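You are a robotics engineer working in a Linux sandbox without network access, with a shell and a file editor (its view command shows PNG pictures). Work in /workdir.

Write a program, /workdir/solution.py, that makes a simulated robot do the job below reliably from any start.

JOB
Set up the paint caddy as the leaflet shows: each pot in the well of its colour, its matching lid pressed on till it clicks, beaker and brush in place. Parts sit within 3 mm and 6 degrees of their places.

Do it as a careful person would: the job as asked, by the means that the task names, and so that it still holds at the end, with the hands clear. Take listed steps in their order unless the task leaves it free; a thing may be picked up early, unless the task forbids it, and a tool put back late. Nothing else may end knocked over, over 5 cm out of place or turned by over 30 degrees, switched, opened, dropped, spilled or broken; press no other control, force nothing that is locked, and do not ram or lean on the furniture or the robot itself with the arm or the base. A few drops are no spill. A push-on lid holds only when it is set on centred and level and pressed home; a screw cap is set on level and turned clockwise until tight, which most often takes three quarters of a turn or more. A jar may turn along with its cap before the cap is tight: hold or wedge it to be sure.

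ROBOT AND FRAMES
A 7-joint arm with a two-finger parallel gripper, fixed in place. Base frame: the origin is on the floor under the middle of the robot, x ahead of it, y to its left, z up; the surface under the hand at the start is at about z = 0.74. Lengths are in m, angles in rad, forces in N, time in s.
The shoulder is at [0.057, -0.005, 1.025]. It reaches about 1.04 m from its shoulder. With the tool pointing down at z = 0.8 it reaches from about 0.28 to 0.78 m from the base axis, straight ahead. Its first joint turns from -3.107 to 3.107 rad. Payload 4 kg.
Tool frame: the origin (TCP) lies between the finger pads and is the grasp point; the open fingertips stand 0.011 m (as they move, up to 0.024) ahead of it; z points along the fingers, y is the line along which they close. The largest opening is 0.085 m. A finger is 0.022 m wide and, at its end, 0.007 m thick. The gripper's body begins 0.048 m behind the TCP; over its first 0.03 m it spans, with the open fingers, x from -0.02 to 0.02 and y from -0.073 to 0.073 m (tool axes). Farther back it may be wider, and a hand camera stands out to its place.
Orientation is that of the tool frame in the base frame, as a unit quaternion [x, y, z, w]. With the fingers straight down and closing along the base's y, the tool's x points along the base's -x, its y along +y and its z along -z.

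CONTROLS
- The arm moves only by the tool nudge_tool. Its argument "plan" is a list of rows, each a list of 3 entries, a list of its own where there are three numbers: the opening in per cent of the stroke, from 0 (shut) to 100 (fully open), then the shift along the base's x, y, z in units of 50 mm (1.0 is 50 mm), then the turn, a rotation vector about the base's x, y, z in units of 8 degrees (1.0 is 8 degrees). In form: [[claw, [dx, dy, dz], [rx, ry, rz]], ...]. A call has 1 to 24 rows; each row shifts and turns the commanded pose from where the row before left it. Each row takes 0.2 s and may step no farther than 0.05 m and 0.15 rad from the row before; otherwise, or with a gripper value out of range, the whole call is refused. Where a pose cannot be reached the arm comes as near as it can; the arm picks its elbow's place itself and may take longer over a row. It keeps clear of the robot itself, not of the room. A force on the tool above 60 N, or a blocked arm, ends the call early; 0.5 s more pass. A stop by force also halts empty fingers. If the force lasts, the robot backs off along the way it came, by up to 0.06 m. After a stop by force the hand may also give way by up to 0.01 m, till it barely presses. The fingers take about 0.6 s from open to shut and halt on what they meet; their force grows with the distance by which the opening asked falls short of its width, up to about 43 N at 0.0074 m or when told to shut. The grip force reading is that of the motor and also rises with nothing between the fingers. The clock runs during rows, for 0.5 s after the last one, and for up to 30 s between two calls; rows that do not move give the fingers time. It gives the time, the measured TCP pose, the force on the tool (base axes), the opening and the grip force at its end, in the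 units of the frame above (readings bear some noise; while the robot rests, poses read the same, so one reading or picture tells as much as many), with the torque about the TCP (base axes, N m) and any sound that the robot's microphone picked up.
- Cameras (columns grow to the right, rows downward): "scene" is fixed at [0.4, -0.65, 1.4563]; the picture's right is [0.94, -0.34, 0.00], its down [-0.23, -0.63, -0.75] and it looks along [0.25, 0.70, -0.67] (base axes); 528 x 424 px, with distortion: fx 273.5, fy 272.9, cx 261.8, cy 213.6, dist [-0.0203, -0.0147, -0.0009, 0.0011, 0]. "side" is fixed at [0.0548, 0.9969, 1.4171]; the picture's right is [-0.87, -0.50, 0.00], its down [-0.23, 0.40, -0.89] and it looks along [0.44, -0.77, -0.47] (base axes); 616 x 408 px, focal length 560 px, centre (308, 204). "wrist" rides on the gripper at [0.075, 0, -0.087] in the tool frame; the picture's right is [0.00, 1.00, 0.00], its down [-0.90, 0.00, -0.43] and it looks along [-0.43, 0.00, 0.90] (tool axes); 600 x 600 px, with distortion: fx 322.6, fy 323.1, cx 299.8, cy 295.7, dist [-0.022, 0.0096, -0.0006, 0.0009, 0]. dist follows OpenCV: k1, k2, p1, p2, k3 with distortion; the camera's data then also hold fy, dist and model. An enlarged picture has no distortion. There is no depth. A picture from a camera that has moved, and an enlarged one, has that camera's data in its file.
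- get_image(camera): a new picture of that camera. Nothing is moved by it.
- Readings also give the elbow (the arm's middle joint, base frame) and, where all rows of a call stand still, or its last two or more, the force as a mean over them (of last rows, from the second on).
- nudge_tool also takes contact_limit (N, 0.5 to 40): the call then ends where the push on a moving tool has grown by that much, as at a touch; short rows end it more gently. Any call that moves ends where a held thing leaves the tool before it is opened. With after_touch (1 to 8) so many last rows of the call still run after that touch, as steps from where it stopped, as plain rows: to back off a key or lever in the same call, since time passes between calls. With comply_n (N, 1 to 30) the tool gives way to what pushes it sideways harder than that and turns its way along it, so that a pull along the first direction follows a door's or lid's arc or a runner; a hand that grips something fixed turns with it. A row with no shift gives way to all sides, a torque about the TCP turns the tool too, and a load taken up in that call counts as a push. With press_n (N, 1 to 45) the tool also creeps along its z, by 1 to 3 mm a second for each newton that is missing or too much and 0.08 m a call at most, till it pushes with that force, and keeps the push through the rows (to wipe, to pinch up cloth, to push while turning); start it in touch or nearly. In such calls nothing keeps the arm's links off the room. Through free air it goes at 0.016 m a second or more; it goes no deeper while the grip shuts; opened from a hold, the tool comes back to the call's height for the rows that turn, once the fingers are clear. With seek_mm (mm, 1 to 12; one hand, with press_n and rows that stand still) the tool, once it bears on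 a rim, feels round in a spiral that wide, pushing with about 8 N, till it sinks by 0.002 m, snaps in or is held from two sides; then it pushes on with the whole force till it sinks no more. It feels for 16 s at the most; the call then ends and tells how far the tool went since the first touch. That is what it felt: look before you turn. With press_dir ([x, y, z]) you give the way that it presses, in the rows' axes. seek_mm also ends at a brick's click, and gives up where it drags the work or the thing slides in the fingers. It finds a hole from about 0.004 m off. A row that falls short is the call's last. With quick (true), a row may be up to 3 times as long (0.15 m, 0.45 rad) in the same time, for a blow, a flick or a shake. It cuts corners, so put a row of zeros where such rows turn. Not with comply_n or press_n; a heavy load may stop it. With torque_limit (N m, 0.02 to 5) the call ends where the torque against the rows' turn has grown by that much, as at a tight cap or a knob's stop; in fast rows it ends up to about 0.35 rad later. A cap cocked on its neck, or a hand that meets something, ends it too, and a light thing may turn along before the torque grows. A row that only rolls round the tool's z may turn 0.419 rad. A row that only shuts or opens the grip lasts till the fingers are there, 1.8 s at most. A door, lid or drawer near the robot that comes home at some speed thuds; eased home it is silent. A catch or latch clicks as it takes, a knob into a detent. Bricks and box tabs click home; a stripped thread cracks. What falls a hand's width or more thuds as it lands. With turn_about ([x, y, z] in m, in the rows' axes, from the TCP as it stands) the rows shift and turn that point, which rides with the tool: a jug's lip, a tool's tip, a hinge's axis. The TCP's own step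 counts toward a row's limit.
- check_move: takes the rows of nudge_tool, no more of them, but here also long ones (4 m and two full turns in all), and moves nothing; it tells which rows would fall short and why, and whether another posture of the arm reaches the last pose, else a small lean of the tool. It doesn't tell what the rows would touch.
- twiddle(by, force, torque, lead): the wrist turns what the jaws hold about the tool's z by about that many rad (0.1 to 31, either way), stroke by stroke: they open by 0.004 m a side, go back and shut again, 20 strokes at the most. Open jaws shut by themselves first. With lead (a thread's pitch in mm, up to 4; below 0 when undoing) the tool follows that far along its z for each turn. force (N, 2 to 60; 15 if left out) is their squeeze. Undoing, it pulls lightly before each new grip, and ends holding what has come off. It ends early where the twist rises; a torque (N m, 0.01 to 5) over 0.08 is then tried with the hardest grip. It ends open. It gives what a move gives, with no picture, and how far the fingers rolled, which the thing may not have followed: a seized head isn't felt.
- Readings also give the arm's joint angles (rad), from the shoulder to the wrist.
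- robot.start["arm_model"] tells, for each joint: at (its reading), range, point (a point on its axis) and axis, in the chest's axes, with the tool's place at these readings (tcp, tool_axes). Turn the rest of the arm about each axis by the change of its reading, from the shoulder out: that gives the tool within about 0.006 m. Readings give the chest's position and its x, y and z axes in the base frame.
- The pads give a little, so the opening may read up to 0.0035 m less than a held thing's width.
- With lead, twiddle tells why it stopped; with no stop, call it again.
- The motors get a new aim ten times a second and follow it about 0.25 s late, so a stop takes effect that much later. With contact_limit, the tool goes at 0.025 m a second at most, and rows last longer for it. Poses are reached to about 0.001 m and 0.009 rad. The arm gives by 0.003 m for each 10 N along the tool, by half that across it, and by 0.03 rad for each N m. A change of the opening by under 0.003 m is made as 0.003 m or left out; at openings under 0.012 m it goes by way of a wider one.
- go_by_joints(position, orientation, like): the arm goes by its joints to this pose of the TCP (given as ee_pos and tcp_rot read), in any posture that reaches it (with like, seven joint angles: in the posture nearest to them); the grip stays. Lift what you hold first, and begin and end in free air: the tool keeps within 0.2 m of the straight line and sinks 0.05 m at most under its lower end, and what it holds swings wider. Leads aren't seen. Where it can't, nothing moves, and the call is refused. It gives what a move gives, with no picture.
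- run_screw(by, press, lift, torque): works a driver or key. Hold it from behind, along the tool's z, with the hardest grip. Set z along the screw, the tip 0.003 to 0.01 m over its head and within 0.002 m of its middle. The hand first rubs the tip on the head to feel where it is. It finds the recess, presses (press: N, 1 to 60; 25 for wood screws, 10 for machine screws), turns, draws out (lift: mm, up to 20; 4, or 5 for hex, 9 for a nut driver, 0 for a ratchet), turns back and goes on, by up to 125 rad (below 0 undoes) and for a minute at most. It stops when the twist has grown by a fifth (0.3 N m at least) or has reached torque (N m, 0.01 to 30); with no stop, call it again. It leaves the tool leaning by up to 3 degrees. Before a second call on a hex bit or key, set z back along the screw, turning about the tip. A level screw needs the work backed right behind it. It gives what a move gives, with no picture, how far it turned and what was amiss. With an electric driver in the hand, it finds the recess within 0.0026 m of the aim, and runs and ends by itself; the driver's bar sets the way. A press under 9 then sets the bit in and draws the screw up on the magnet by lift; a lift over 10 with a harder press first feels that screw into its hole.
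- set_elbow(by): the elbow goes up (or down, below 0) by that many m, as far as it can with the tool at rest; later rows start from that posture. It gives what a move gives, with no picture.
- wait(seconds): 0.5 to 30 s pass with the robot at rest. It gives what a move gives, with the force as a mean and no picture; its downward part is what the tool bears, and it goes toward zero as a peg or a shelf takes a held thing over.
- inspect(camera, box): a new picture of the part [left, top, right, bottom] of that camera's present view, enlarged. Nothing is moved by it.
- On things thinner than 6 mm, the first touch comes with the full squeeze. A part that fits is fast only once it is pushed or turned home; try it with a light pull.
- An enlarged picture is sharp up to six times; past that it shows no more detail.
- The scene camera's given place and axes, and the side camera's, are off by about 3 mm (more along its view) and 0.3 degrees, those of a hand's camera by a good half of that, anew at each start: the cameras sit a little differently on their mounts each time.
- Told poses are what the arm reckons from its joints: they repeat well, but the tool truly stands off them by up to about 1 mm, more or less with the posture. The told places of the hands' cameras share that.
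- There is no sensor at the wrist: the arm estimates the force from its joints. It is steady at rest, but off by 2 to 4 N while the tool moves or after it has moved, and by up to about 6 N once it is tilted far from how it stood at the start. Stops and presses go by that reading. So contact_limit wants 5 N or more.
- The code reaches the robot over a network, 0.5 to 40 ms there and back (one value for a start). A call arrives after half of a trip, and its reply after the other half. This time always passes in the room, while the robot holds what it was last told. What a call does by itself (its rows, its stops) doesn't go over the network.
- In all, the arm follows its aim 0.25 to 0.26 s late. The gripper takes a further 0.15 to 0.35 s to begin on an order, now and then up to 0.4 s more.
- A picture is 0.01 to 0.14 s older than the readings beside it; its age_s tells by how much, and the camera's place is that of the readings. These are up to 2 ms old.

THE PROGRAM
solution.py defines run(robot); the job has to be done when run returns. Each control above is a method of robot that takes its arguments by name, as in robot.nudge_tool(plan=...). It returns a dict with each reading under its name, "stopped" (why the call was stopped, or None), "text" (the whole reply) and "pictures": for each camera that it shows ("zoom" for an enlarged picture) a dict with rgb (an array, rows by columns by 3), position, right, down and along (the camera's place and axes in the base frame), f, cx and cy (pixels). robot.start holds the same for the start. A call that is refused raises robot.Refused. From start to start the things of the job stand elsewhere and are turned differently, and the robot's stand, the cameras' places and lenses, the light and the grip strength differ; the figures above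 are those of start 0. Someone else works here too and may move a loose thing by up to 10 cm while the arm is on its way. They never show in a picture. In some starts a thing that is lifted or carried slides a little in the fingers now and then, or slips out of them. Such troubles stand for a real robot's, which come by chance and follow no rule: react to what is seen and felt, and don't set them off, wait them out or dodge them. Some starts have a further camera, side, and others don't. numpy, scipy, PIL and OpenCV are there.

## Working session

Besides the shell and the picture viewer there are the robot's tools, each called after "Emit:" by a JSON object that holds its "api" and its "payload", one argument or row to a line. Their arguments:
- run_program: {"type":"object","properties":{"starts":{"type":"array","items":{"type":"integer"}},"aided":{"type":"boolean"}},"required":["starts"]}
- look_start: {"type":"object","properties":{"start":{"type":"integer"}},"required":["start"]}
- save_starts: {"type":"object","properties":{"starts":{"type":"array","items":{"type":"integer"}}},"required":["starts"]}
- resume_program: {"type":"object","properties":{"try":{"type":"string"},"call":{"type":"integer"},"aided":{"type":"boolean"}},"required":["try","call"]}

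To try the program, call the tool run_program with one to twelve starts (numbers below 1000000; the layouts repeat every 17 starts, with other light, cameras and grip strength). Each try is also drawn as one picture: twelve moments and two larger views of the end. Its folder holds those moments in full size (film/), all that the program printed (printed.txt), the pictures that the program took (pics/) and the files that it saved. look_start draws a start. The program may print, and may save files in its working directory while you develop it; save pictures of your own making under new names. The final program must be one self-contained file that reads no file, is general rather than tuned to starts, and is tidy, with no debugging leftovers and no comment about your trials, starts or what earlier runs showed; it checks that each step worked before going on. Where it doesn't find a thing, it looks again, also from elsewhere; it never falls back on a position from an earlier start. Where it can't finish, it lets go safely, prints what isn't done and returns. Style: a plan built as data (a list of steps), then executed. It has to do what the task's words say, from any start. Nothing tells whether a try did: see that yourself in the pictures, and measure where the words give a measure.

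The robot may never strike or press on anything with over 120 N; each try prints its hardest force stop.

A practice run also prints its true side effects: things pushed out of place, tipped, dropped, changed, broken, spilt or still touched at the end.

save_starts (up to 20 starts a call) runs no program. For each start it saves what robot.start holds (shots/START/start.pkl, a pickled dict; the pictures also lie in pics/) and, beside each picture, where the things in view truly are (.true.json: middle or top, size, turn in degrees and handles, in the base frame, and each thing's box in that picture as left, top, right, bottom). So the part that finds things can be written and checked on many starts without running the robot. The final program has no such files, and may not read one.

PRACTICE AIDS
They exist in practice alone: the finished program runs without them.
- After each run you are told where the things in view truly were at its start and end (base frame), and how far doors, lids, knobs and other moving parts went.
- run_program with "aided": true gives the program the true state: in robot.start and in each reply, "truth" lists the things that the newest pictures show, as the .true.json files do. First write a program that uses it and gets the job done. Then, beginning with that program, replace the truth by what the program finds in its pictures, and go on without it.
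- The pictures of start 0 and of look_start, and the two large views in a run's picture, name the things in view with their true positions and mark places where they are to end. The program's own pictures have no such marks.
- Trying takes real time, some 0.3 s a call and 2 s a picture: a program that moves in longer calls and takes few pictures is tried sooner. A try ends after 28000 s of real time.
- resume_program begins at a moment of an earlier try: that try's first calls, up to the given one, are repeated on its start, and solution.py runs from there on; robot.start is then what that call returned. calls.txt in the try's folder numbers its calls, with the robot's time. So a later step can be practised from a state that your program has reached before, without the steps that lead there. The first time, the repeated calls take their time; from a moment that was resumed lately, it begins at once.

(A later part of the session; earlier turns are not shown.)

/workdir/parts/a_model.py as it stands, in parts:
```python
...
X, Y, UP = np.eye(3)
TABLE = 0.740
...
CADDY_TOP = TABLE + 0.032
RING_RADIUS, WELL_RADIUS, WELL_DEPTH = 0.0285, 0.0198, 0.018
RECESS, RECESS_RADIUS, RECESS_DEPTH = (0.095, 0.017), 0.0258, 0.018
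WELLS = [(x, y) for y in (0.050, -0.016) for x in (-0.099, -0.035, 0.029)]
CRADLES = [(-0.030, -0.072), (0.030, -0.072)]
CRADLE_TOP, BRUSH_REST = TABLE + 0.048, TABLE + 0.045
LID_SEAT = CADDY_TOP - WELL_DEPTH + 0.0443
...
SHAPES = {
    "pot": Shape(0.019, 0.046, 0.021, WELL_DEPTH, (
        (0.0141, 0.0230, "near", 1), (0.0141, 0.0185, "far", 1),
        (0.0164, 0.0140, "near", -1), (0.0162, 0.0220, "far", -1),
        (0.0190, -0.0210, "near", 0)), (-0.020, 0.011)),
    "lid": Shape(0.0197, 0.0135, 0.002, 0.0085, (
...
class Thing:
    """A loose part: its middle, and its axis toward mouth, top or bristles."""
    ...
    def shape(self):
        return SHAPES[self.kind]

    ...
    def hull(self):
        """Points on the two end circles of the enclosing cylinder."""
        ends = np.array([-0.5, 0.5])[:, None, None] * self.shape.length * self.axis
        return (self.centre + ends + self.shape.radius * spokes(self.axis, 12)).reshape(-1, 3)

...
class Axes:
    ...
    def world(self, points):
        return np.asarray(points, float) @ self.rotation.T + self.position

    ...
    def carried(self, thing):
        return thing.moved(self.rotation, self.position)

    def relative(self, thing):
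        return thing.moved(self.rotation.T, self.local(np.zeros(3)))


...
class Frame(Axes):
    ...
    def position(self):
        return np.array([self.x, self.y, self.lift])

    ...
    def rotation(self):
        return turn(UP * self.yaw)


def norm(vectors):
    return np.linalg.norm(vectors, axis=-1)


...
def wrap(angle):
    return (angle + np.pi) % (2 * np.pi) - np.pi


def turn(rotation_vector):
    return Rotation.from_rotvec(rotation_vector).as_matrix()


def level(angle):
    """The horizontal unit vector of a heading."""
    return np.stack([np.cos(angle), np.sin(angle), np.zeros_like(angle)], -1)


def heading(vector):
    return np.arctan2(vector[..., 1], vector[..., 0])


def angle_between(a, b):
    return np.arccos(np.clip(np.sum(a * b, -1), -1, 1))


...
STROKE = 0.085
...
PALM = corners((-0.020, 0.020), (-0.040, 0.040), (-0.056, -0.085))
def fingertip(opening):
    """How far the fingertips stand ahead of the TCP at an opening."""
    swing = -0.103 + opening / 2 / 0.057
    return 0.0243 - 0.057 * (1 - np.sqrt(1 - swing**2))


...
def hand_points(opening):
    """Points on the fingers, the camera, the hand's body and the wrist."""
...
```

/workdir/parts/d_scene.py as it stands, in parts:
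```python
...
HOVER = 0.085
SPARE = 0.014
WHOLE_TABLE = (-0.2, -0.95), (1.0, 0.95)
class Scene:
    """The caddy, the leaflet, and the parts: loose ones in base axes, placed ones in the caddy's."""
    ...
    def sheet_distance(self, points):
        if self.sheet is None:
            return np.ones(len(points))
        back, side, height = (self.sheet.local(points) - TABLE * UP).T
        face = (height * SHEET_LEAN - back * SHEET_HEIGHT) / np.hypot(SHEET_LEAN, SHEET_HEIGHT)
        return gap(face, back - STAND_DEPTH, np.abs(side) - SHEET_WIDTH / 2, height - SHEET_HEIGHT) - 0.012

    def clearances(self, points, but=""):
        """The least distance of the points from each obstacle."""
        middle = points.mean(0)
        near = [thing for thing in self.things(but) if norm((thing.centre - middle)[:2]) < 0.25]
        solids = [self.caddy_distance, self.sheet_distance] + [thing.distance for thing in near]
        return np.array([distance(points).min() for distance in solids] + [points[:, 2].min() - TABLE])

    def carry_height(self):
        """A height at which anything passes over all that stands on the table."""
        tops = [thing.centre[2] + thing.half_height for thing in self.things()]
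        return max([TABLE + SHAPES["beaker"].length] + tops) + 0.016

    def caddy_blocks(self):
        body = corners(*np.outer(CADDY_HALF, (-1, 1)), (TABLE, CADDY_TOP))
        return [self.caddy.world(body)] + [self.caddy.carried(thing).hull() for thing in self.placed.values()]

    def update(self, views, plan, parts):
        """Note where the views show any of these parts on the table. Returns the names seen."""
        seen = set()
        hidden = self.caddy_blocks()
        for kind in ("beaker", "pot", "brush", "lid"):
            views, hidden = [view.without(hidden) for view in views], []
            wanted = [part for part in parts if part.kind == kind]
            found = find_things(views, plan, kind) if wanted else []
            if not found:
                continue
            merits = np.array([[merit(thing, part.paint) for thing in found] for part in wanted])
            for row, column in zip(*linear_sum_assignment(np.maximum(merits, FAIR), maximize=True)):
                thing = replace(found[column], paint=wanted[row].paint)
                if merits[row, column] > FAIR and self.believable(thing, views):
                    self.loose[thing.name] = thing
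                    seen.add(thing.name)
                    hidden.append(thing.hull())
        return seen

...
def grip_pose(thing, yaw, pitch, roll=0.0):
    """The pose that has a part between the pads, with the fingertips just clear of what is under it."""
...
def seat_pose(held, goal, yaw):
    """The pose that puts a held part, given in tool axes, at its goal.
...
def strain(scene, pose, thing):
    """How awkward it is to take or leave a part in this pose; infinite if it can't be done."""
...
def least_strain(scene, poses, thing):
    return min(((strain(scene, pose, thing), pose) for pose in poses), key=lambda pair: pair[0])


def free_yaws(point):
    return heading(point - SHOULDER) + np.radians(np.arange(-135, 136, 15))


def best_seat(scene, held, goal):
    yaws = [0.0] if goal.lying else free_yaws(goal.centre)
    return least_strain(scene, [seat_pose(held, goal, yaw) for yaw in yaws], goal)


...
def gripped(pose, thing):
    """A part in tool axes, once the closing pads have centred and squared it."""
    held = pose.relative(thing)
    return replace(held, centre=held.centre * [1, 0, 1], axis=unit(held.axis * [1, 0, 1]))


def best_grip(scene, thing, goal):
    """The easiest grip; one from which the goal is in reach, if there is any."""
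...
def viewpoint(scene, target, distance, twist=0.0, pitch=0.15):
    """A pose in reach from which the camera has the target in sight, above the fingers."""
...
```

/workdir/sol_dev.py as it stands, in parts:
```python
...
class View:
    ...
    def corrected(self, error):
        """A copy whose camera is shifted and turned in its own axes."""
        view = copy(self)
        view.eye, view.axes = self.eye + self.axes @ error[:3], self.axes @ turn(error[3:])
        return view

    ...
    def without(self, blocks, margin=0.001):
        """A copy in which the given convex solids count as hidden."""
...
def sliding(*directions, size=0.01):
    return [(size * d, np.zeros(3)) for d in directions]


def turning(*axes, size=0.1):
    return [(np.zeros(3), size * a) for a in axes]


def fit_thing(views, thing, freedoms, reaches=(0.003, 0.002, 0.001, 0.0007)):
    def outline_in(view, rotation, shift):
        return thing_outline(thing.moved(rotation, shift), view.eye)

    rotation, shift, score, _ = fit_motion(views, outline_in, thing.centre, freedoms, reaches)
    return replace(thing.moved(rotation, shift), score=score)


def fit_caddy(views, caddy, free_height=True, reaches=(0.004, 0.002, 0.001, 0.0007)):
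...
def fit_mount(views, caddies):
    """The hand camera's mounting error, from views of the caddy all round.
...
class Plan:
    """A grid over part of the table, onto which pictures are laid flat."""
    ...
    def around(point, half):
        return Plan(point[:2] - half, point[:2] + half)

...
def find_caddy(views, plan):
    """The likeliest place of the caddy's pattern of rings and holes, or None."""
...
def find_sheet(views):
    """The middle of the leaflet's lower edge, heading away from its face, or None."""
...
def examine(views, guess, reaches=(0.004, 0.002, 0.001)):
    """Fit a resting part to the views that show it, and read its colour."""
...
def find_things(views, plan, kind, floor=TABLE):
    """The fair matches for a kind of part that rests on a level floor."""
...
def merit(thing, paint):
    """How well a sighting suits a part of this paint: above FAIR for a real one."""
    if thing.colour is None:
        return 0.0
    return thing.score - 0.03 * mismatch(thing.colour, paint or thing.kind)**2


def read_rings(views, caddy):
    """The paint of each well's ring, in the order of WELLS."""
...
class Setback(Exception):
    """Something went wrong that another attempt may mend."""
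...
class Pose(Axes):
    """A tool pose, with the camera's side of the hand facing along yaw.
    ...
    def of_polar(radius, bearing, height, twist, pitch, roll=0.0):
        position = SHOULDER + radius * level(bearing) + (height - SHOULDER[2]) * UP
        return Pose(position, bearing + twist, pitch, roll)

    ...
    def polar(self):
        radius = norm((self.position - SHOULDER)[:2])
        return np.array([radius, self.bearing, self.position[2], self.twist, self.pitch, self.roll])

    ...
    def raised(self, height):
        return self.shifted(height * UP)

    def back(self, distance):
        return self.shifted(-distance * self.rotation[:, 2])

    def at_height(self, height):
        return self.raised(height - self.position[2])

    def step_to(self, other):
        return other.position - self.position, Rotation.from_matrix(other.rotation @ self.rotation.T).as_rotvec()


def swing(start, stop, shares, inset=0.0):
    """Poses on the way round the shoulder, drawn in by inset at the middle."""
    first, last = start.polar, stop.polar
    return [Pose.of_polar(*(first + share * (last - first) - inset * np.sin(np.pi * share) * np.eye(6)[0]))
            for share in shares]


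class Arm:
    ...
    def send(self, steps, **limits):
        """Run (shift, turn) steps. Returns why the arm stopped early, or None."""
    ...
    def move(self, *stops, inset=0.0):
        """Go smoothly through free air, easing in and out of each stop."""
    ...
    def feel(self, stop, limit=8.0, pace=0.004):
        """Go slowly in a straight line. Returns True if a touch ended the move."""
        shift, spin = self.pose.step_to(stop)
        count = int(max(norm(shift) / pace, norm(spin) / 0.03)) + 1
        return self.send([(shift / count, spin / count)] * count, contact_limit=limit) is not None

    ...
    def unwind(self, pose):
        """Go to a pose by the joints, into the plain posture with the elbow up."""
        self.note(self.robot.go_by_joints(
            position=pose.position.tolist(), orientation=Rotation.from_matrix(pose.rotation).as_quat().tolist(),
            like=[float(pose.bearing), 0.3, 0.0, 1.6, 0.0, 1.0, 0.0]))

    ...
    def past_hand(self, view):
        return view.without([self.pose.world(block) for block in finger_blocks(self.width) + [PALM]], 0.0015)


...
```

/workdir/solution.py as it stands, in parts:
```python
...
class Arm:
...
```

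View /workdir/v/a.png

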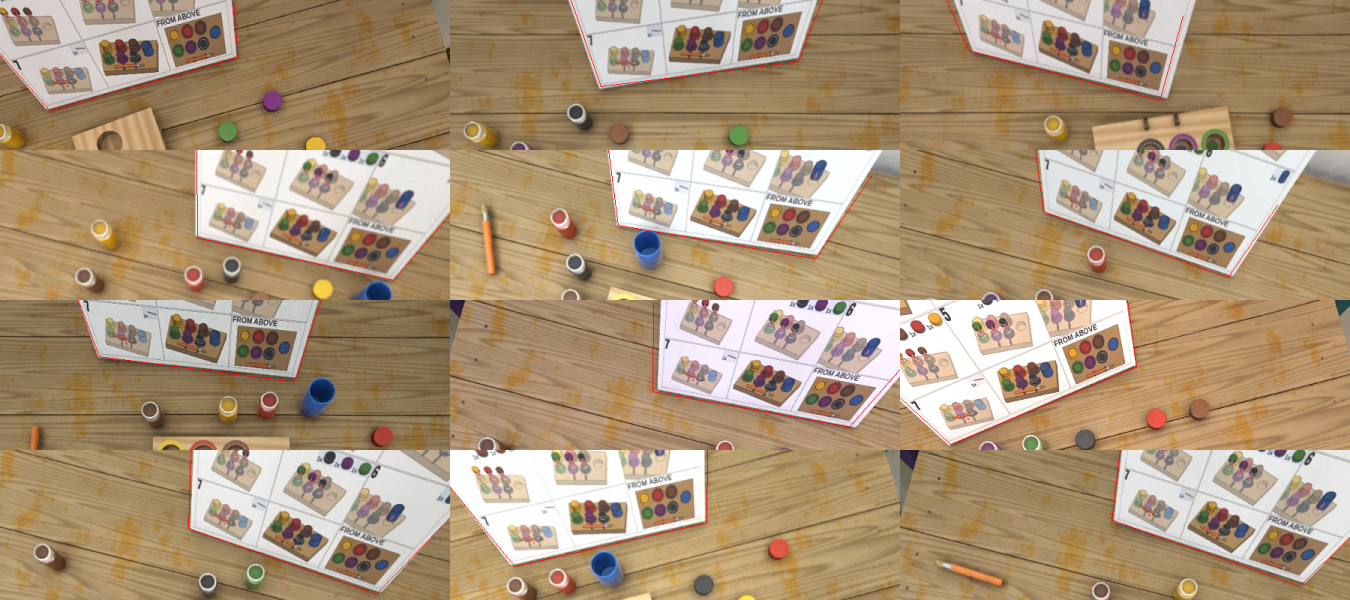

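```bash
cd /workdir; python3 - <<'E'
s=open('parts/d_scene.py').read()
s=s.replace('''            found = find_things(views, plan, kind) if wanted else []
''','''            found = [thing for thing in (find_things(views, plan, kind) if wanted else [])
                     if self.sheet_distance(thing.centre[None])[0] > -0.005]
''')
open('parts/d_scene.py','w').write(s)
E
cat > parts/e_job.py <<'E'


# --------------------------------------------------------------------------
# The job
# --------------------------------------------------------------------------

@dataclass
class Step:
    """Put one part at its goal, given in the caddy's axes; needs names a part that must be in place."""
    goal: Thing
    needs: str = ""

    @property
    def name(self):
        return self.goal.name


def make_plan(paints):
    """The leaflet's order: pots, then lids, each back row first; then beaker and brush."""
    def standing(kind, place, floor, paint=""):
        return Thing(kind, np.array([*place, floor + SHAPES[kind].length / 2]), paint=paint)

    wells = list(zip(WELLS, paints))
    return ([Step(standing("pot", well, CADDY_TOP - WELL_DEPTH, paint)) for well, paint in wells]
            + [Step(standing("lid", well, LID_SEAT, paint), f"{paint} pot") for well, paint in wells]
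            + [Step(standing("beaker", RECESS, CADDY_TOP - RECESS_DEPTH)),
               Step(Thing("brush", np.array([*np.mean(CRADLES, 0), BRUSH_REST]), X))])


class Job:
    """Carries out steps with the arm, and keeps the scene up to date."""

    def __init__(self, robot):
        self.arm = Arm(robot)
        self.scene = Scene()
        self.plan = []
        self.held = None
        self.vacant = []

    # Getting about ---------------------------------------------------------

    def travel(self, target):
        """Go to a pose: up, across above everything and round the leaflet, then down."""
        arm, scene = self.arm, self.scene
        load = hand_points(STROKE) if self.held is None else np.vstack([hand_points(STROKE), self.held.hull()])

        def lifted(pose):
            return pose.raised(max(0.0, scene.carry_height() - pose.world(load)[:, 2].min()))

        def room(inset):
            poses = swing(start, stop, np.linspace(0.1, 0.9, 9), inset)
            return min(0.03, *(min(scene.sheet_distance(p.world(load)).min(), 3 * p.reach) for p in poses))

        start, stop = lifted(arm.pose), lifted(target)
        if start is not arm.pose and start.position[2] > arm.pose.position[2] + 0.001:
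            arm.move(start)
        arm.move(stop, inset=max((0.0, 0.04, 0.08, -0.04, 0.13, 0.2), key=room))
        if stop.position[2] > target.position[2] + 0.001:
            arm.move(target)

    def look(self):
        """A picture with the hand, and what it holds, masked."""
        view = self.arm.past_hand(self.arm.look())
        return view if self.held is None else view.without([self.arm.pose.world(self.held.hull())])

    def look_at(self, target, distance, twist=0.0):
        pitch = 0.15 if self.held is None else self.arm.pose.pitch
        self.travel(viewpoint(self.scene, target, distance, twist, pitch))
        return self.look()

    # Finding things --------------------------------------------------------

    def fan(self, again):
        """Pictures of the whole table, from other places for each value of again."""
        radius, height, pitch = ((0.52, 1.13, 0.36), (0.44, 1.08, 0.2), (0.60, 1.13, 0.5))[again % 3]
        bearings = np.radians(np.arange(-75, 76, 30) if again == 0 else np.arange(-100, 101, 25))
        views = []
        for bearing in bearings[::-1] if self.arm.pose.bearing > 0 else bearings:
            pose = Pose.of_polar(radius, bearing, height, 0.0, pitch if self.held is None else self.arm.pose.pitch)
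            if self.scene.caddy is not None:
                self.travel(pose)
            elif views:
                self.arm.move(pose)
            else:
                self.arm.unwind(pose)
            views.append(self.look())
        return views

    def survey(self):
        """Find the caddy, the leaflet and the parts, and build the plan."""
        scene = self.scene
        self.arm.grip(STROKE)
        for again in range(3):
            views = self.fan(again)
            scene.sheet = find_sheet(views) or scene.sheet
            caddy = find_caddy(views, Plan(*WHOLE_TABLE))
            if caddy is not None and caddy.score > 0.3:
                scene.caddy = caddy
                paints = self.calibrate()
                if paints:
                    self.plan = make_plan(paints)
                    scene.update([view.corrected(self.arm.mount_error) for view in views],
                                 Plan(*WHOLE_TABLE), self.wanted())
                    self.vacant = [thing.centre for thing in scene.loose.values()]
                    return
        raise Setback("the caddy can't be found")

    def calibrate(self):
        """Learn how the camera sits from three views of the caddy. Returns the wells' paints, or None."""
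        scene, views, caddies = self.scene, [], []
        for twist in (-1.3, 0.0, 1.3):
            views.append(self.look_at(scene.caddy.world(CADDY_TOP * UP), 0.25, twist))
            if not self.track_caddy(views[-1]):
                return None
            caddies.append(scene.caddy)
        error, discord = fit_mount(views, caddies)
        if discord > 2:
            return None
        self.arm.mount_error = self.arm.mount_error + error
        views = [view.corrected(error) for view in views]
        scene.caddy = fit_caddy(views, scene.caddy)
        return read_rings(views, scene.caddy)

    def track_caddy(self, view):
        """Measure the caddy anew. Returns False if the picture doesn't show it."""
        scene = self.scene
        caddy = fit_caddy([view.without(scene.caddy_blocks()[1:])], scene.caddy)
        if caddy.score < 0.55:
            found = find_caddy([view], Plan.around(scene.caddy.position, 0.3))
            if found is not None:
                hidden = [found.carried(thing).hull() for thing in scene.placed.values()]
                caddy = fit_caddy([view.without(hidden)], found)
        if caddy.score >= 0.55:
            scene.caddy = caddy
        return caddy.score >= 0.55

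    def seek_caddy(self):
        for twist in (0.0, 1.0, -1.0):
            if self.track_caddy(self.look_at(self.scene.caddy.world(CADDY_TOP * UP), 0.33, twist)):
                return
        raise Setback("the caddy is out of sight")

    def wanted(self):
        """The parts that are neither in place nor in the hand."""
        return [step.goal for step in self.plan
                if step.name not in self.scene.placed and (self.held is None or step.name != self.held.name)]

    def sight(self, thing):
        """Look at a part and its neighbours from here. Returns the part, or None if it has gone."""
        scene, view = self.scene, self.look()
        seen = examine([view], thing)
        if merit(seen, thing.paint) > 0.45:
            scene.loose[thing.name] = seen
            others = [part for part in self.wanted() if part.name != thing.name]
            scene.update([view.without([seen.hull()])], Plan.around(thing.centre, 0.13), others)
        else:
            del scene.loose[thing.name]
            scene.update([view], Plan.around(thing.centre, 0.18), self.wanted())
        return scene.loose.get(thing.name)

    def search(self, name, last_seen):
        """Look for a part round where it was, then all over the table."""
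        scene = self.scene
        if last_seen is not None:
            for twist in (0.0, 1.2, -1.2):
                scene.update([self.look_at(last_seen, 0.3, twist)], Plan.around(last_seen, 0.3), self.wanted())
                if name in scene.loose:
                    return
        for again in (1, 2):
            scene.update(self.fan(again), Plan(*WHOLE_TABLE), self.wanted())
            if name in scene.loose:
                return
        raise Setback(f"the {name} can't be found")

    # Picking ---------------------------------------------------------------

    def approach(self, step):
        """Bring the open fingers just over a part. Returns the part and the pose that grips it."""
        arm, scene = self.arm, self.scene
        last_seen = None
        for _ in range(5):
            if step.name not in scene.loose:
                self.search(step.name, last_seen)
            thing = scene.loose[step.name]
            last_seen = thing.centre
            grip = best_grip(scene, thing, scene.caddy.carried(step.goal))
            planned = strain(scene, grip, thing)
            arm.claw = 100 * (2 * thing.shape.radius + SPARE) / STROKE
            self.travel(grip.back(HOVER))
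            for final in (False, True):
                seen = self.sight(thing)
                if seen is None or norm(seen.centre - thing.centre) > 0.012:
                    break
                swivel = wrap(heading(seen.axis) - heading(thing.axis)) if thing.lying else 0.0
                thing, grip = seen, grip_pose(seen, grip.yaw + swivel, grip.pitch, grip.roll)
                if abs(swivel) > 0.2 or strain(scene, grip, thing) > planned + 4:
                    break
                if final:
                    return thing, grip
                arm.move(grip.back(2 * thing.half_height - thing.shape.grip + 0.014))
        raise Setback(f"the {step.name} isn't where it was seen")

    def pick(self, step):
        arm = self.arm
        thing, grip = self.approach(step)
        if arm.feel(grip, pace=0.005) and arm.pose.position[2] > grip.position[2] + 0.003:
            arm.move(grip.back(HOVER))
            raise Setback(f"the fingers met something over the {step.name}")
        arm.grip(0.0)
        if abs(arm.width - 2 * thing.shape.radius) > 0.004:
            self.let_go(thing)
            raise Setback(f"the fingers missed the {step.name}")
        del self.scene.loose[step.name]
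        self.held = gripped(arm.pose, thing)

    def let_go(self, thing):
        """Open round a part and draw back to where the camera sees it."""
        self.held = None
        self.arm.grip(2 * thing.shape.radius + SPARE - 0.003)
        self.arm.move(self.arm.pose.back(HOVER))

    # Placing ---------------------------------------------------------------

    def measure_held(self, view):
        """See how the part sits in the fingers now, since it may have slid."""
        pose, held = self.arm.pose, self.held
        view = view.without([pose.world(PALM)])
        x, y, z = pose.rotation.T
        freedoms = (sliding(x, z, size=0.003) + sliding(y, size=0.0007)
                    + turning(y, size=0.03) + turning(x, z, size=0.005))
        seen = fit_thing([view], pose.carried(held), freedoms)
        if seen.score < 0.6:
            guesses = [replace(held, centre=held.centre + [dx, 0, dz], axis=turn(Y * dip) @ held.axis)
                       for dx in (-0.005, 0, 0.005) for dz in (-0.005, 0, 0.005, 0.01) for dip in (-0.2, 0, 0.2)]
            seen = max((fit_thing([view], pose.carried(guess), freedoms) for guess in guesses),
                       key=lambda fit: fit.score)
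        if seen.score < 0.4:
            raise Setback(f"the {held.name} doesn't show in the fingers")
        self.held = pose.relative(seen)

    def line_up(self, step):
        """Bring the held part just over its place. Returns the pose that seats it."""
        arm, scene = self.arm, self.scene
        goal = step.goal
        if step.needs:
            goal = replace(goal, centre=np.array([*scene.placed[step.needs].centre[:2], goal.centre[2]]))
        seat = None
        for _ in range(8):
            if seat is None:
                cost, seat = best_seat(scene, self.held, scene.caddy.carried(goal))
                if np.isinf(cost):
                    return None
                self.travel(seat.raised(max(0.04, scene.carry_height() - goal.bottom)))
            view = arm.look()
            self.measure_held(view)
            if not self.track_caddy(arm.past_hand(view).without([arm.pose.world(self.held.hull())])):
                self.seek_caddy()
                seat = None
                continue
            old, seat = seat, seat_pose(self.held, scene.caddy.carried(goal), seat.yaw)
            ready = seat.raised(goal.shape.entry + 0.007)
            if norm(seat.position - old.position) > 0.02:
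                seat = None
            elif norm(ready.position - arm.pose.position) < 0.0035:
                return seat
            elif norm((ready.position - arm.pose.position)[:2]) > 0.004:
                arm.move(ready.at_height(max(ready.position[2], arm.pose.position[2])), ready)
            else:
                arm.move(ready)
        raise Setback(f"the {step.name} can't be lined up")

    def lower(self, seat, entry):
        """Lower a part into its place, mending the aim on the way. Returns how far short it stopped."""
        arm = self.arm
        for height in (entry + 0.004, entry + 0.001, entry - 0.005, -0.002):
            if arm.feel(seat.raised(height), limit=7.0, pace=0.002 if height > 0 else 0.003):
                break
        return arm.pose.position[2] - seat.position[2]

    def press(self, most):
        """Push straight down in short steps till a lid clicks, then ease off. Returns whether it did."""
        arm = self.arm
        aim, rest = arm.pose, arm.push
        arm.clicked = False
        while not arm.clicked and arm.push - rest < most and aim.position[2] - arm.pose.position[2] < 0.007:
            shift, spin = arm.pose.step_to(aim)
            if arm.send([(0.7 * shift * [1, 1, 0] - 0.003 * UP, 0.7 * spin)]):
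                break
        for _ in range(4):
            if arm.push - rest > 3:
                shift, spin = arm.pose.step_to(aim)
                arm.send([((shift * [1, 1, 0] + (arm.push - rest) / 1800 * UP) / 2, spin / 2)] * 2)
        return arm.clicked

    def press_with_fingertips(self, lid):
        """Press a lid that sits on its pot with the shut fingers. Returns whether it clicked."""
        arm = self.arm
        top = lid.centre + lid.half_height * UP
        poses = [Pose(top, yaw, pitch).back(fingertip(0.0)) for pitch in (0.0, 0.15, -0.15, 0.3)
                 for yaw in free_yaws(top)]
        pose = least_strain(self.scene, poses, lid)[1]
        arm.grip(0.0)
        self.travel(pose.raised(0.015))
        arm.clicked = False
        arm.feel(pose.raised(-0.003), limit=6.0, pace=0.002)
        clicked = arm.clicked or self.press(32.0)
        arm.move(pose.back(HOVER))
        arm.grip(STROKE)
        return clicked

    def put_aside(self, goal=None):
        """Set the held part down where some part stood, so that it can be gripped anew."""
        scene, held = self.scene, self.held
        options = []
        for spot in self.vacant:
            axes = level(np.radians(np.arange(0, 360, 30))) if held.kind == "brush" else [UP]
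            for axis in axes:
                place = replace(held, centre=spot, axis=axis)
                place = replace(place, centre=spot + (TABLE - place.bottom) * UP)
                if scene.clearances(np.vstack([place.hull(), spot]), held.name)[:-1].min() > 0.02:
                    cost, seat = best_seat(scene, held, place)
                    if goal is not None and goal.lying:
                        twists = [abs(wrap(heading(t.axis) - heading(t.centre - SHOULDER))) for t in (place, goal)]
                        cost += 3 * abs(twists[0] - twists[1])
                    options.append((cost + 10 * abs(seat.polar[0] - 0.5), seat, place))
        cost, seat, place = min(options, key=lambda option: option[0], default=(np.inf, None, None))
        if np.isinf(cost):
            raise Setback(f"there is no room to set the {held.name} down")
        self.travel(seat.raised(scene.carry_height() - TABLE))
        self.arm.feel(seat.raised(-0.01), limit=7.0)
        scene.loose[held.name] = place
        self.let_go(held)

    def place(self, step):
        arm, scene = self.arm, self.scene
        seat = self.line_up(step)
        if seat is None:
            self.put_aside(scene.caddy.carried(step.goal))
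            raise Setback(f"the {step.name} needs another grip")
        arm.clicked = False
        if self.lower(seat, step.goal.shape.entry) > 0.005:
            arm.move(seat.raised(step.goal.shape.entry + 0.02))
            raise Setback(f"the {step.name} caught on an edge")
        fast = step.goal.kind != "lid" or arm.clicked or self.press(26.0)
        self.let_go(step.goal)
        scene.loose[step.name] = scene.caddy.carried(step.goal)
        if not self.check(step, self.look()):
            raise Setback(f"the {step.name} isn't seen in its place")
        if not fast and not self.press_with_fingertips(scene.caddy.carried(scene.placed[step.name])):
            raise Setback(f"the {step.name} didn't click")

    def check(self, step, view):
        """See whether a part is in its place, and file it as placed if so."""
        scene = self.scene
        goal = scene.caddy.carried(step.goal)
        self.track_caddy(view.without([goal.hull()]))
        goal = scene.caddy.carried(step.goal)
        seen = examine([view], goal, (0.003, 0.002, 0.001))
        good = (merit(seen, goal.paint) > 0.3 and norm(seen.centre - goal.centre) < 0.0025
                and angle_between(seen.axis, goal.axis) < np.radians(4))
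        if good:
            scene.loose.pop(step.name, None)
            scene.placed[step.name] = scene.caddy.relative(seen)
        return good

    # Steps -----------------------------------------------------------------

    def carry_out(self, step):
        """Do one step, with fresh attempts after setbacks."""
        for _ in range(5):
            try:
                if self.held is None:
                    self.pick(step)
                self.place(step)
                return
            except (Setback, self.arm.robot.Refused) as setback:
                print(f"Setback: {setback}")
                self.recover()
        if self.held is not None:
            self.put_aside()

    def recover(self):
        if self.held is not None and self.arm.width < 2 * self.held.shape.radius - 0.005:
            self.held = None


def run(robot):
    job = Job(robot)
    job.survey()
    for step in job.plan:
        if not step.needs or step.needs in job.scene.placed:
            job.carry_out(step)
    job.travel(job.arm.pose.at_height(1.0))
    undone = [step.name for step in job.plan if step.name not in job.scene.placed]
    print("Not done: " + ", ".join(undone) if undone else "The caddy is set up.")
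E
cat > parts/z_dev.py <<'E'


# ---- dev logging ----
import time as _time, json as _json, traceback as _tb
np.set_printoptions(precision=1, suppress=True, linewidth=200)
_LOG = []
_S = {'n': 0, 't': 0.0, 'truth': {}}
def _log(*a):
    with open('log.txt', 'a') as f:
        f.write(f"[{_S['n']:3d} {_S['t']:6.1f}] " + ' '.join(str(x) for x in a) + '\n')
class _Proxy:
    def __init__(s, r):
        s._r = r; s.start = r.start; s.Refused = r.Refused
    def __getattr__(s, name):
        f = getattr(s._r, name)
        def call(**kw):
            _S['n'] += 1
            try:
                r = f(**kw)
            except s._r.Refused as e:
                _log('REFUSED', name, e); raise
            for t in r.get('truth') or []:
                _S['truth'][t['name']] = t
            if 'ee_pos' in r:
                _S['t'] = r.get('time', 0)
                _log(' ', name[:5], len(kw.get('plan', [])), 'G' if 'contact_limit' in kw else '', 'p', 1000 * np.array(r['ee_pos']), 'F', np.array(r['contact_force']),
                     f"w {1000*r['gripper_width']:.1f} g {r['gripper_force']:.0f}", 'q', np.array(r['joint angles']), r.get('heard') or '', ('STOP ' + r['stopped'][:110]) if r['stopped'] else '')
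            return r
        return call
def _wrap(owner, name, after=None, before=None):
    f = owner[name] if isinstance(owner, dict) else getattr(owner, name)
    def g(*a, **k):
        if before: before(*a, **k)
        r = f(*a, **k)
        if after: after(r, *a, **k)
        return r
    if isinstance(owner, dict): owner[name] = g
    else: setattr(owner, name, g)
def _th(t):
    return 'None' if t is None else f"{t.name} c {1000*t.centre} ax {np.degrees(t.axis)} sc {t.score:.2f}" + ('' if t.colour is None else f" merit {merit(t, t.paint):.2f}")
def _po(p):
    return 'None' if p is None else f"{1000*p.position} tw {np.degrees(p.twist):.0f} pi {np.degrees(p.pitch):.1f} ro {np.degrees(p.roll):.1f} reach {1000*p.reach:.0f}"
def _cad(c):
    return f"{1000*c.position} yaw {np.degrees(c.yaw):.2f} sc {c.score:.2f}"
_wrap(Job, 'carry_out', before=lambda j, s: _log('=== STEP', s.name))
_wrap(Job, 'sight', after=lambda r, j, t: _log('sight', _th(r)))
_wrap(Job, 'measure_held', after=lambda r, j, v: _log('held ', _th(j.held)), before=lambda j, v: _log('held0', _th(j.held)))
_wrap(Job, 'track_caddy', after=lambda r, j, v: _log('caddy', r, _cad(j.scene.caddy)))
_wrap(Job, 'line_up', after=lambda r, j, s: _log('seat', _po(r)))
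_wrap(Job, 'approach', after=lambda r, j, s: _log('grip', _po(r[1])))
_wrap(Job, 'lower', after=lambda r, *a: _log('lower short', round(1000 * r, 1)))
_wrap(Job, 'press', after=lambda r, *a: _log('press', r))
_wrap(Job, 'check', after=lambda r, j, s, *a: _log('check', r, s.name, (1000 * (j.scene.placed[s.name].centre - s.goal.centre), round(float(j.scene.placed[s.name].score), 2)) if s.name in j.scene.placed else ''))
_wrap(Job, 'survey', after=lambda r, j: _log('survey', 1000 * j.arm.mount_error, 'sheet', j.scene.sheet, '\n   ' + '\n   '.join(_th(t) for t in j.scene.loose.values())))
_wrap(Job, 'search', before=lambda j, *a: _log('SEARCH', *a))
_wrap(Job, 'put_aside', before=lambda j, *a: _log('ASIDE'))
_wrap(globals(), 'fit_mount', after=lambda r, *a: _log('mount', 1000 * r[0], round(r[1], 2)))
_wrap(globals(), 'best_grip', after=lambda r, sc, t, g: _log('best_grip', _po(r), 'strain', round(float(strain(sc, r, t)), 1)))
_wrap(globals(), 'best_seat', after=lambda r, *a: None)
_print = print
def print(*a):
    _log('PRINT', *a); _print(*[str(x)[:140] for x in a])
_run = run
def run(robot):
    t0 = _time.time()
    try:
        _run(_Proxy(robot))
    except Exception:
        _log(_tb.format_exc()); _print(_tb.format_exc()[-600:])
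    _print(f"calls {_S['n']} robot time {_S['t']:.0f} real {_time.time()-t0:.0f}")
E
cat > build.sh <<'E'
#!/bin/bash
cd /workdir
if [ "$1" = final ]; then cat parts/[a-y]*.py > solution.py; else cat parts/*.py > solution.py; fi
python3 -c "import ast;ast.parse(open('solution.py').read())" && python3 -c "import solution" && wc -l solution.py
E
chmod +x build.sh; ./build.sh; grep -n "^LID_SEAT" parts/a_model.py
```

```text
1534 solution.py
30:LID_SEAT = CADDY_TOP - WELL_DEPTH + 0.0443
```

```bash
cd /workdir; sed -i 's/^LID_SEAT = .*/LID_SEAT = CADDY_TOP - WELL_DEPTH + 0.0375/' parts/a_model.py; ./build.sh
```

```text
1534 solution.py
```

Emit:
{"api": "run_program", "payload": {
  "starts": [0]
}}

```text
start 0: the program ran to its end; ended at 378 s after 321 calls; force stops 0; side effects: none; picture: runs/008_start0/film.png
truly, at the start (base frame, m): paint caddy middle [0.655, 0.029, 0.764], turned 4.0 degrees; turmeric paint pot middle [0.826, 0.257, 0.763], turned -22.0 degrees; paprika paint pot middle [0.454, 0.08, 0.763], turned 21.0 degrees; cinnamon paint pot middle [0.576, 0.218, 0.763], turned -68.0 degrees; spinach paint pot middle [0.577, 0.294, 0.763], turned 24.0 degrees; beetroot paint pot middle [0.388, 0.282, 0.763], turned -164.0 degrees; charcoal paint pot middle [0.655, 0.351, 0.763], turned -145.0 degrees; water beaker middle [0.541, -0.232, 0.771], turned 85.0 degrees; chubby paintbrush middle [0.691, 0.195, 0.747], turned 153.0 degrees; turmeric pot lid middle [0.635, -0.347, 0.747], turned 6.0 degrees; paprika pot lid middle [0.613, -0.163, 0.747], turned -97.0 degrees; cinnamon pot lid middle [0.458, -0.039, 0.747], turned -163.0 degrees; spinach pot lid middle [0.715, -0.181, 0.747], turned -176.0 degrees; beetroot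 pot lid middle [0.752, -0.289, 0.747], turned -71.0 degrees; charcoal pot lid middle [0.495, -0.384, 0.747], turned 132.0 degrees
truly, at the end (base frame, m): paint caddy middle [0.655, 0.029, 0.764], turned 4.0 degrees; turmeric paint pot middle [0.553, 0.072, 0.777], turned -31.0 degrees; paprika paint pot middle [0.617, 0.076, 0.777], turned 19.0 degrees; cinnamon paint pot middle [0.681, 0.082, 0.777], turned -83.0 degrees; spinach paint pot middle [0.558, 0.005, 0.777], turned -66.0 degrees; beetroot paint pot middle [0.622, 0.01, 0.777], turned -164.0 degrees; charcoal paint pot middle [0.686, 0.016, 0.777], turned -129.0 degrees; water beaker middle [0.749, 0.054, 0.785], turned 116.0 degrees; chubby paintbrush middle [0.66, -0.042, 0.784], turned 5.0 degrees; turmeric pot lid middle [0.553, 0.072, 0.798], turned 45.0 degrees; paprika pot lid middle [0.617, 0.076, 0.798], turned -118.0 degrees; cinnamon pot lid middle [0.681, 0.082, 0.798], turned -124.0 degrees; spinach pot lid middle [0.558, 0.005, 0.798], turned -116.0 degrees; beetroot pot lid middle [0.622, 0.01, 0.798], turned -2.0 degrees; charcoal pot lid middle [0.686, 0.016, 0.798], turned -140.0 degrees; leaflet middle [0.965, -0.034, 0.873], turned -90.0 degrees
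The caddy is set up.
calls 321 robot time 378 real 853
```

View /workdir/runs/008_start0/film.png

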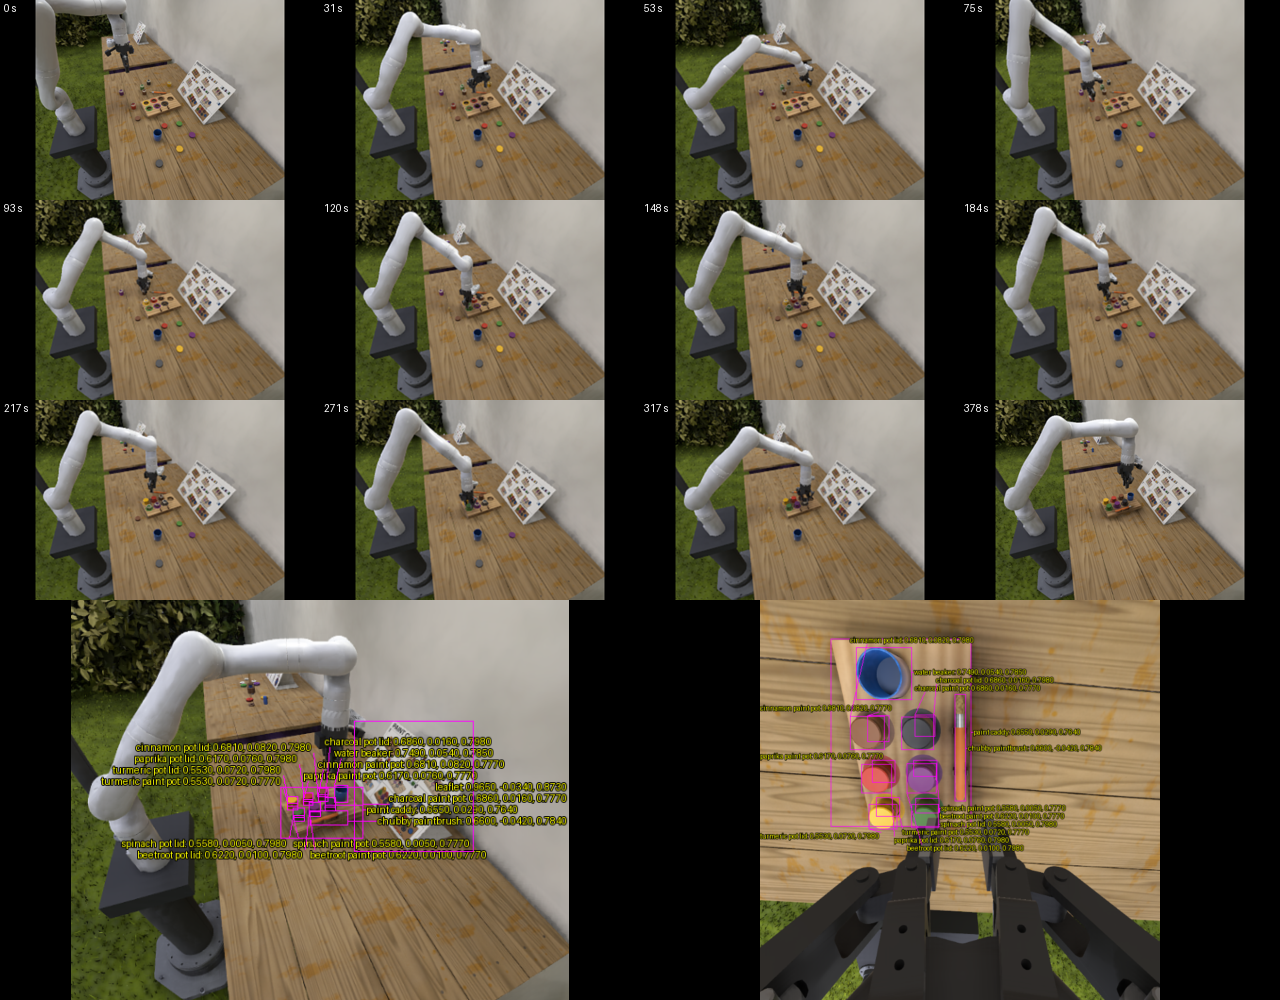

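```bash
cd /workdir
L=runs/008_start0/log.txt; grep -n "STEP" $L | tr '\n' ' ' | cut -c1-300; echo; grep -E "mount|survey" $L | cut -c1-200; awk '/STEP turmeric pot/,/STEP paprika pot/' $L | sed 's/ q \[[^]]*\]//' | cut -c1-170;  awk '/STEP turmeric lid/,/STEP paprika lid/' $L | sed 's/ q \[[^]]*\]//' | cut -c1-170
```

```text
31:[ 20   39.0] === STEP turmeric pot 63:[ 40   66.0] === STEP paprika pot 91:[ 58   84.9] === STEP cinnamon pot 119:[ 76  103.5] === STEP spinach pot 147:[ 94  125.4] === STEP beetroot pot 175:[112  147.6] === STEP charcoal pot 203:[130  168.9] === STEP turmeric lid 239:[153  194.1] === STEP paprik

[ 20   39.0] mount [-0.2 -0.1 -1.9  0.9  2.   0.6] 0.43
[ 20   39.0] survey [-0.2 -0.1 -1.9  0.9  2.   0.6] sheet Frame(x=np.float64(0.8650000000000009), y=np.float64(-0.030000000000022897), yaw=np.float64(6.283185307179586), lift=0.0, score=np.float32(0.8
[ 20   39.0] === STEP turmeric pot
[ 20   39.0] best_grip [819.2 256.8 786.3] tw 0 pi 28.0 ro 0.0 reach 63 strain 2.7
[ 21   47.7]   nudge 12  p [781.3 244.1 861.5] F [-0.9  0.3  1.2] w 52.0 g 0  
[ 22   47.7] sight turmeric pot c [825.  257.9 763. ] ax [ 0.   0.  57.3] sc 0.91 merit 0.73
[ 23   49.0]   nudge 2  p [800.6 249.3 820.5] F [-0.7  1.3  1.5] w 52.0 g 0  
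[ 24   49.0] sight turmeric pot c [824.8 257.3 763. ] ax [ 0.   0.  57.3] sc 0.84 merit 0.55
[ 24   49.0] grip [817.8 254.9 786.3] tw 0 pi 28.0 ro 0.0 reach 65
[ 25   51.4]   nudge 8 G p [818.  254.5 785.6] F [-1.8  1.3  1.4] w 52.0 g 0  
[ 26   53.0]   nudge 1  p [818.  254.9 786.5] F [-2.2  0.   3.7] w 38.0 g 43  
[ 27   54.3]   nudge 3  p [818.2 255.  864. ] F [-1.   0.8  1.3] w 38.0 g 43  
[ 28   57.2]   nudge 12  p [543.5  71.2 864.4] F [-1.   1.2  0.5] w 38.0 g 42  
[ 29   57.2] held0 turmeric pot c [-4.7 -0.  24.1] ax [ 27.    0.  -50.5] sc 0.84 merit 0.55
[ 29   57.2] held  turmeric pot c [-5.2 -0.3 23.9] ax [ 26.4   0.  -50.8] sc 0.73 merit 0.45
[ 29   57.2] caddy True [654.3  30.6   0. ] yaw 4.68 sc 0.97
[ 30   58.2]   nudge 2  p [546.1  70.7 826.3] F [0.2 1.5 1.1] w 38.0 g 43  
[ 31   58.2] held0 turmeric pot c [-5.2 -0.3 23.9] ax [ 26.4   0.  -50.8] sc 0.73 merit 0.45
[ 31   58.2] held  turmeric pot c [-2.9 -0.3 20.2] ax [ 27.    0.  -50.5] sc 0.70 merit 0.42
[ 31   58.2] caddy True [654.6  30.3  -0.1] yaw 4.70 sc 0.97
[ 32   59.0]   nudge 1  p [544.5  71.1 820.5] F [0.3 1.1 0.8] w 38.0 g 42  
[ 33   59.0] held0 turmeric pot c [-2.9 -0.3 20.2] ax [ 27.    0.  -50.5] sc 0.70 merit 0.42
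[ 33   59.0] held  turmeric pot c [-3.  -0.4 20. ] ax [ 26.8  -0.  -50.6] sc 0.70 merit 0.42
[ 33   59.0] caddy True [654.4  30.6  -0. ] yaw 4.68 sc 0.97
[ 33   59.0] seat [545.   70.9 796. ] tw 0 pi 27.9 ro 0.0 reach 97
[ 34   60.0]   nudge 2 G p [544.8  70.4 818.6] F [-0.6  1.4  1. ] w 38.0 g 43  
[ 35   60.9]   nudge 2 G p [545.5  71.2 814.6] F [-0.9  1.6  1.5] w 38.0 g 42  
[ 36   62.0]   nudge 3 G p [545.2  70.7 808.8] F [-1.4  0.1  2.1] w 38.0 g 43  
[ 37   63.6]   nudge 5 G p [544.8  71.1 800.7] F [-1.1  0.4  2.9] w 38.0 g 43  STOP stopped in row 5: the force on the tool changed by as much as was asked; the commanded
[ 37   63.6] lower short 4.7
[ 38   64.8]   nudge 1  p [544.7  71.1 800.6] F [-0.7  0.5  2. ] w 49.6 g 0  
[ 39   66.0]   nudge 3  p [505.2  64.4 876.5] F [0.4 0.1 1.5] w 49.6 g 0  
[ 40   66.0] caddy True [654.3  30.8  -0.1] yaw 4.70 sc 0.97
[ 40   66.0] check True turmeric pot (array([-0.1,  0.3,  0. ]), 0.87)
[ 40   66.0] === STEP paprika pot
[130  168.9] === STEP turmeric lid
[130  168.9] best_grip [ 634.3 -345.7  764.6] tw 0 pi 0.0 ro 0.0 reach 53 strain 6.8
[131  173.1]   nudge 15  p [ 634.  -346.5  848.3] F [-0.6  0.4  0.8] w 53.6 g 0  
[132  173.1] sight turmeric lid c [ 633.6 -346.5  746.8] ax [ 0.   0.  57.3] sc 0.93 merit 0.91
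[133  174.5]   nudge 2  p [ 633.6 -345.8  790.9] F [-0.4 -0.2  2.8] w 53.6 g 0  
[134  174.5] sight turmeric lid c [ 633.5 -346.3  746.8] ax [ 0.   0.  57.3] sc 0.74 merit 0.62
[134  174.5] grip [ 633.5 -346.3  764.6] tw 0 pi 0.0 ro 0.0 reach 53
[135  176.4]   nudge 6 G p [ 633.3 -346.6  763.7] F [-1.1  1.4  1.4] w 53.6 g 0  
[136  177.6]   nudge 1  p [ 633.6 -346.3  764.2] F [-0.8  1.3  1.6] w 39.6 g 43  
[137  178.9]   nudge 3  p [ 633.6 -346.4  842.4] F [-1.4  1.7  2.1] w 39.6 g 43  
[138  182.8]   nudge 17  p [551.6  72.5 855.6] F [-0.1  0.1  0.9] w 39.6 g 43  
[139  182.8] held0 turmeric lid c [-0.1  0.  17.5] ax [  0.    0.  -57.3] sc 0.74 merit 0.62
[139  182.8] held  turmeric lid c [-5.4 -0.3 21.7] ax [  0.3  -0.  -57.3] sc 0.57 merit 0.45
[139  182.8] caddy True [654.4  30.5   0.1] yaw 4.63 sc 0.95
[140  184.1]   nudge 2  p [557.2  72.2 835.9] F [0.4 0.6 1.4] w 39.6 g 43  
[141  184.1] held0 turmeric lid c [-5.4 -0.3 21.7] ax [  0.3  -0.  -57.3] sc 0.57 merit 0.45
[141  184.1] held  turmeric lid c [-0.3 -0.5 16.7] ax [  1.2  -0.  -57.3] sc 0.67 merit 0.55
[141  184.1] caddy True [654.1  30.5   0.2] yaw 4.61 sc 0.94
[142  185.4]   nudge 2  p [550.7  73.1 830.4] F [ 1.1 -0.5  2.1] w 39.6 g 42  
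[143  185.4] held0 turmeric lid c [-0.3 -0.5 16.7] ax [  1.2  -0.  -57.3] sc 0.67 merit 0.55
[143  185.4] held  turmeric lid c [-0.8 -0.2 16.8] ax [  1.7  -0.  -57.3] sc 0.67 merit 0.55
[143  185.4] caddy True [654.2  30.3   0.3] yaw 4.63 sc 0.96
[143  185.4] seat [551.7  72.2 815.3] tw -0 pi 1.7 ro 0.0 reach 223
[144  186.4]   nudge 2 G p [551.4  71.5 827.6] F [ 0.1 -0.4  1.8] w 39.6 g 43  
[145  187.3]   nudge 2 G p [551.6  72.5 824.7] F [-0.3 -0.3  1.7] w 39.6 g 43  
[146  188.4]   nudge 3 G p [552.1  72.  818.5] F [ 0.  -0.2  0.3] w 39.6 g 43  
[147  189.3]   nudge 2 G p [552.1  72.3 817.1] F [-1.4 -1.2  6. ] w 39.6 g 43  
[147  189.3] lower short 1.8
[148  190.1]   nudge 1  p [552.1  72.3 816.6] F [-1.9 -1.6 11.2] w 39.6 g 42  
[149  190.8]   nudge 1  p [552.1  72.5 815.9] F [-3.9 -1.7 15.3] w 39.6 g 43 snap 
[150  191.7]   nudge 2  p [552.3  72.7 815.9] F [-0.2 -1.   5.7] w 39.6 g 43  
[150  191.7] press True
[151  193.0]   nudge 1  p [552.2  72.7 816. ] F [ 0.  -0.6  0.4] w 50.4 g 0  
[152  194.1]   nudge 3  p [549.4  71.7 898.5] F [ 0.  -0.7  0. ] w 50.4 g 0  
[153  194.1] caddy True [654.5  30.4  -0.1] yaw 4.62 sc 0.95
[153  194.1] check True turmeric lid (array([ 0.1,  0.5, -0. ]), 0.77)
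[153  194.1] === STEP paprika lid
```

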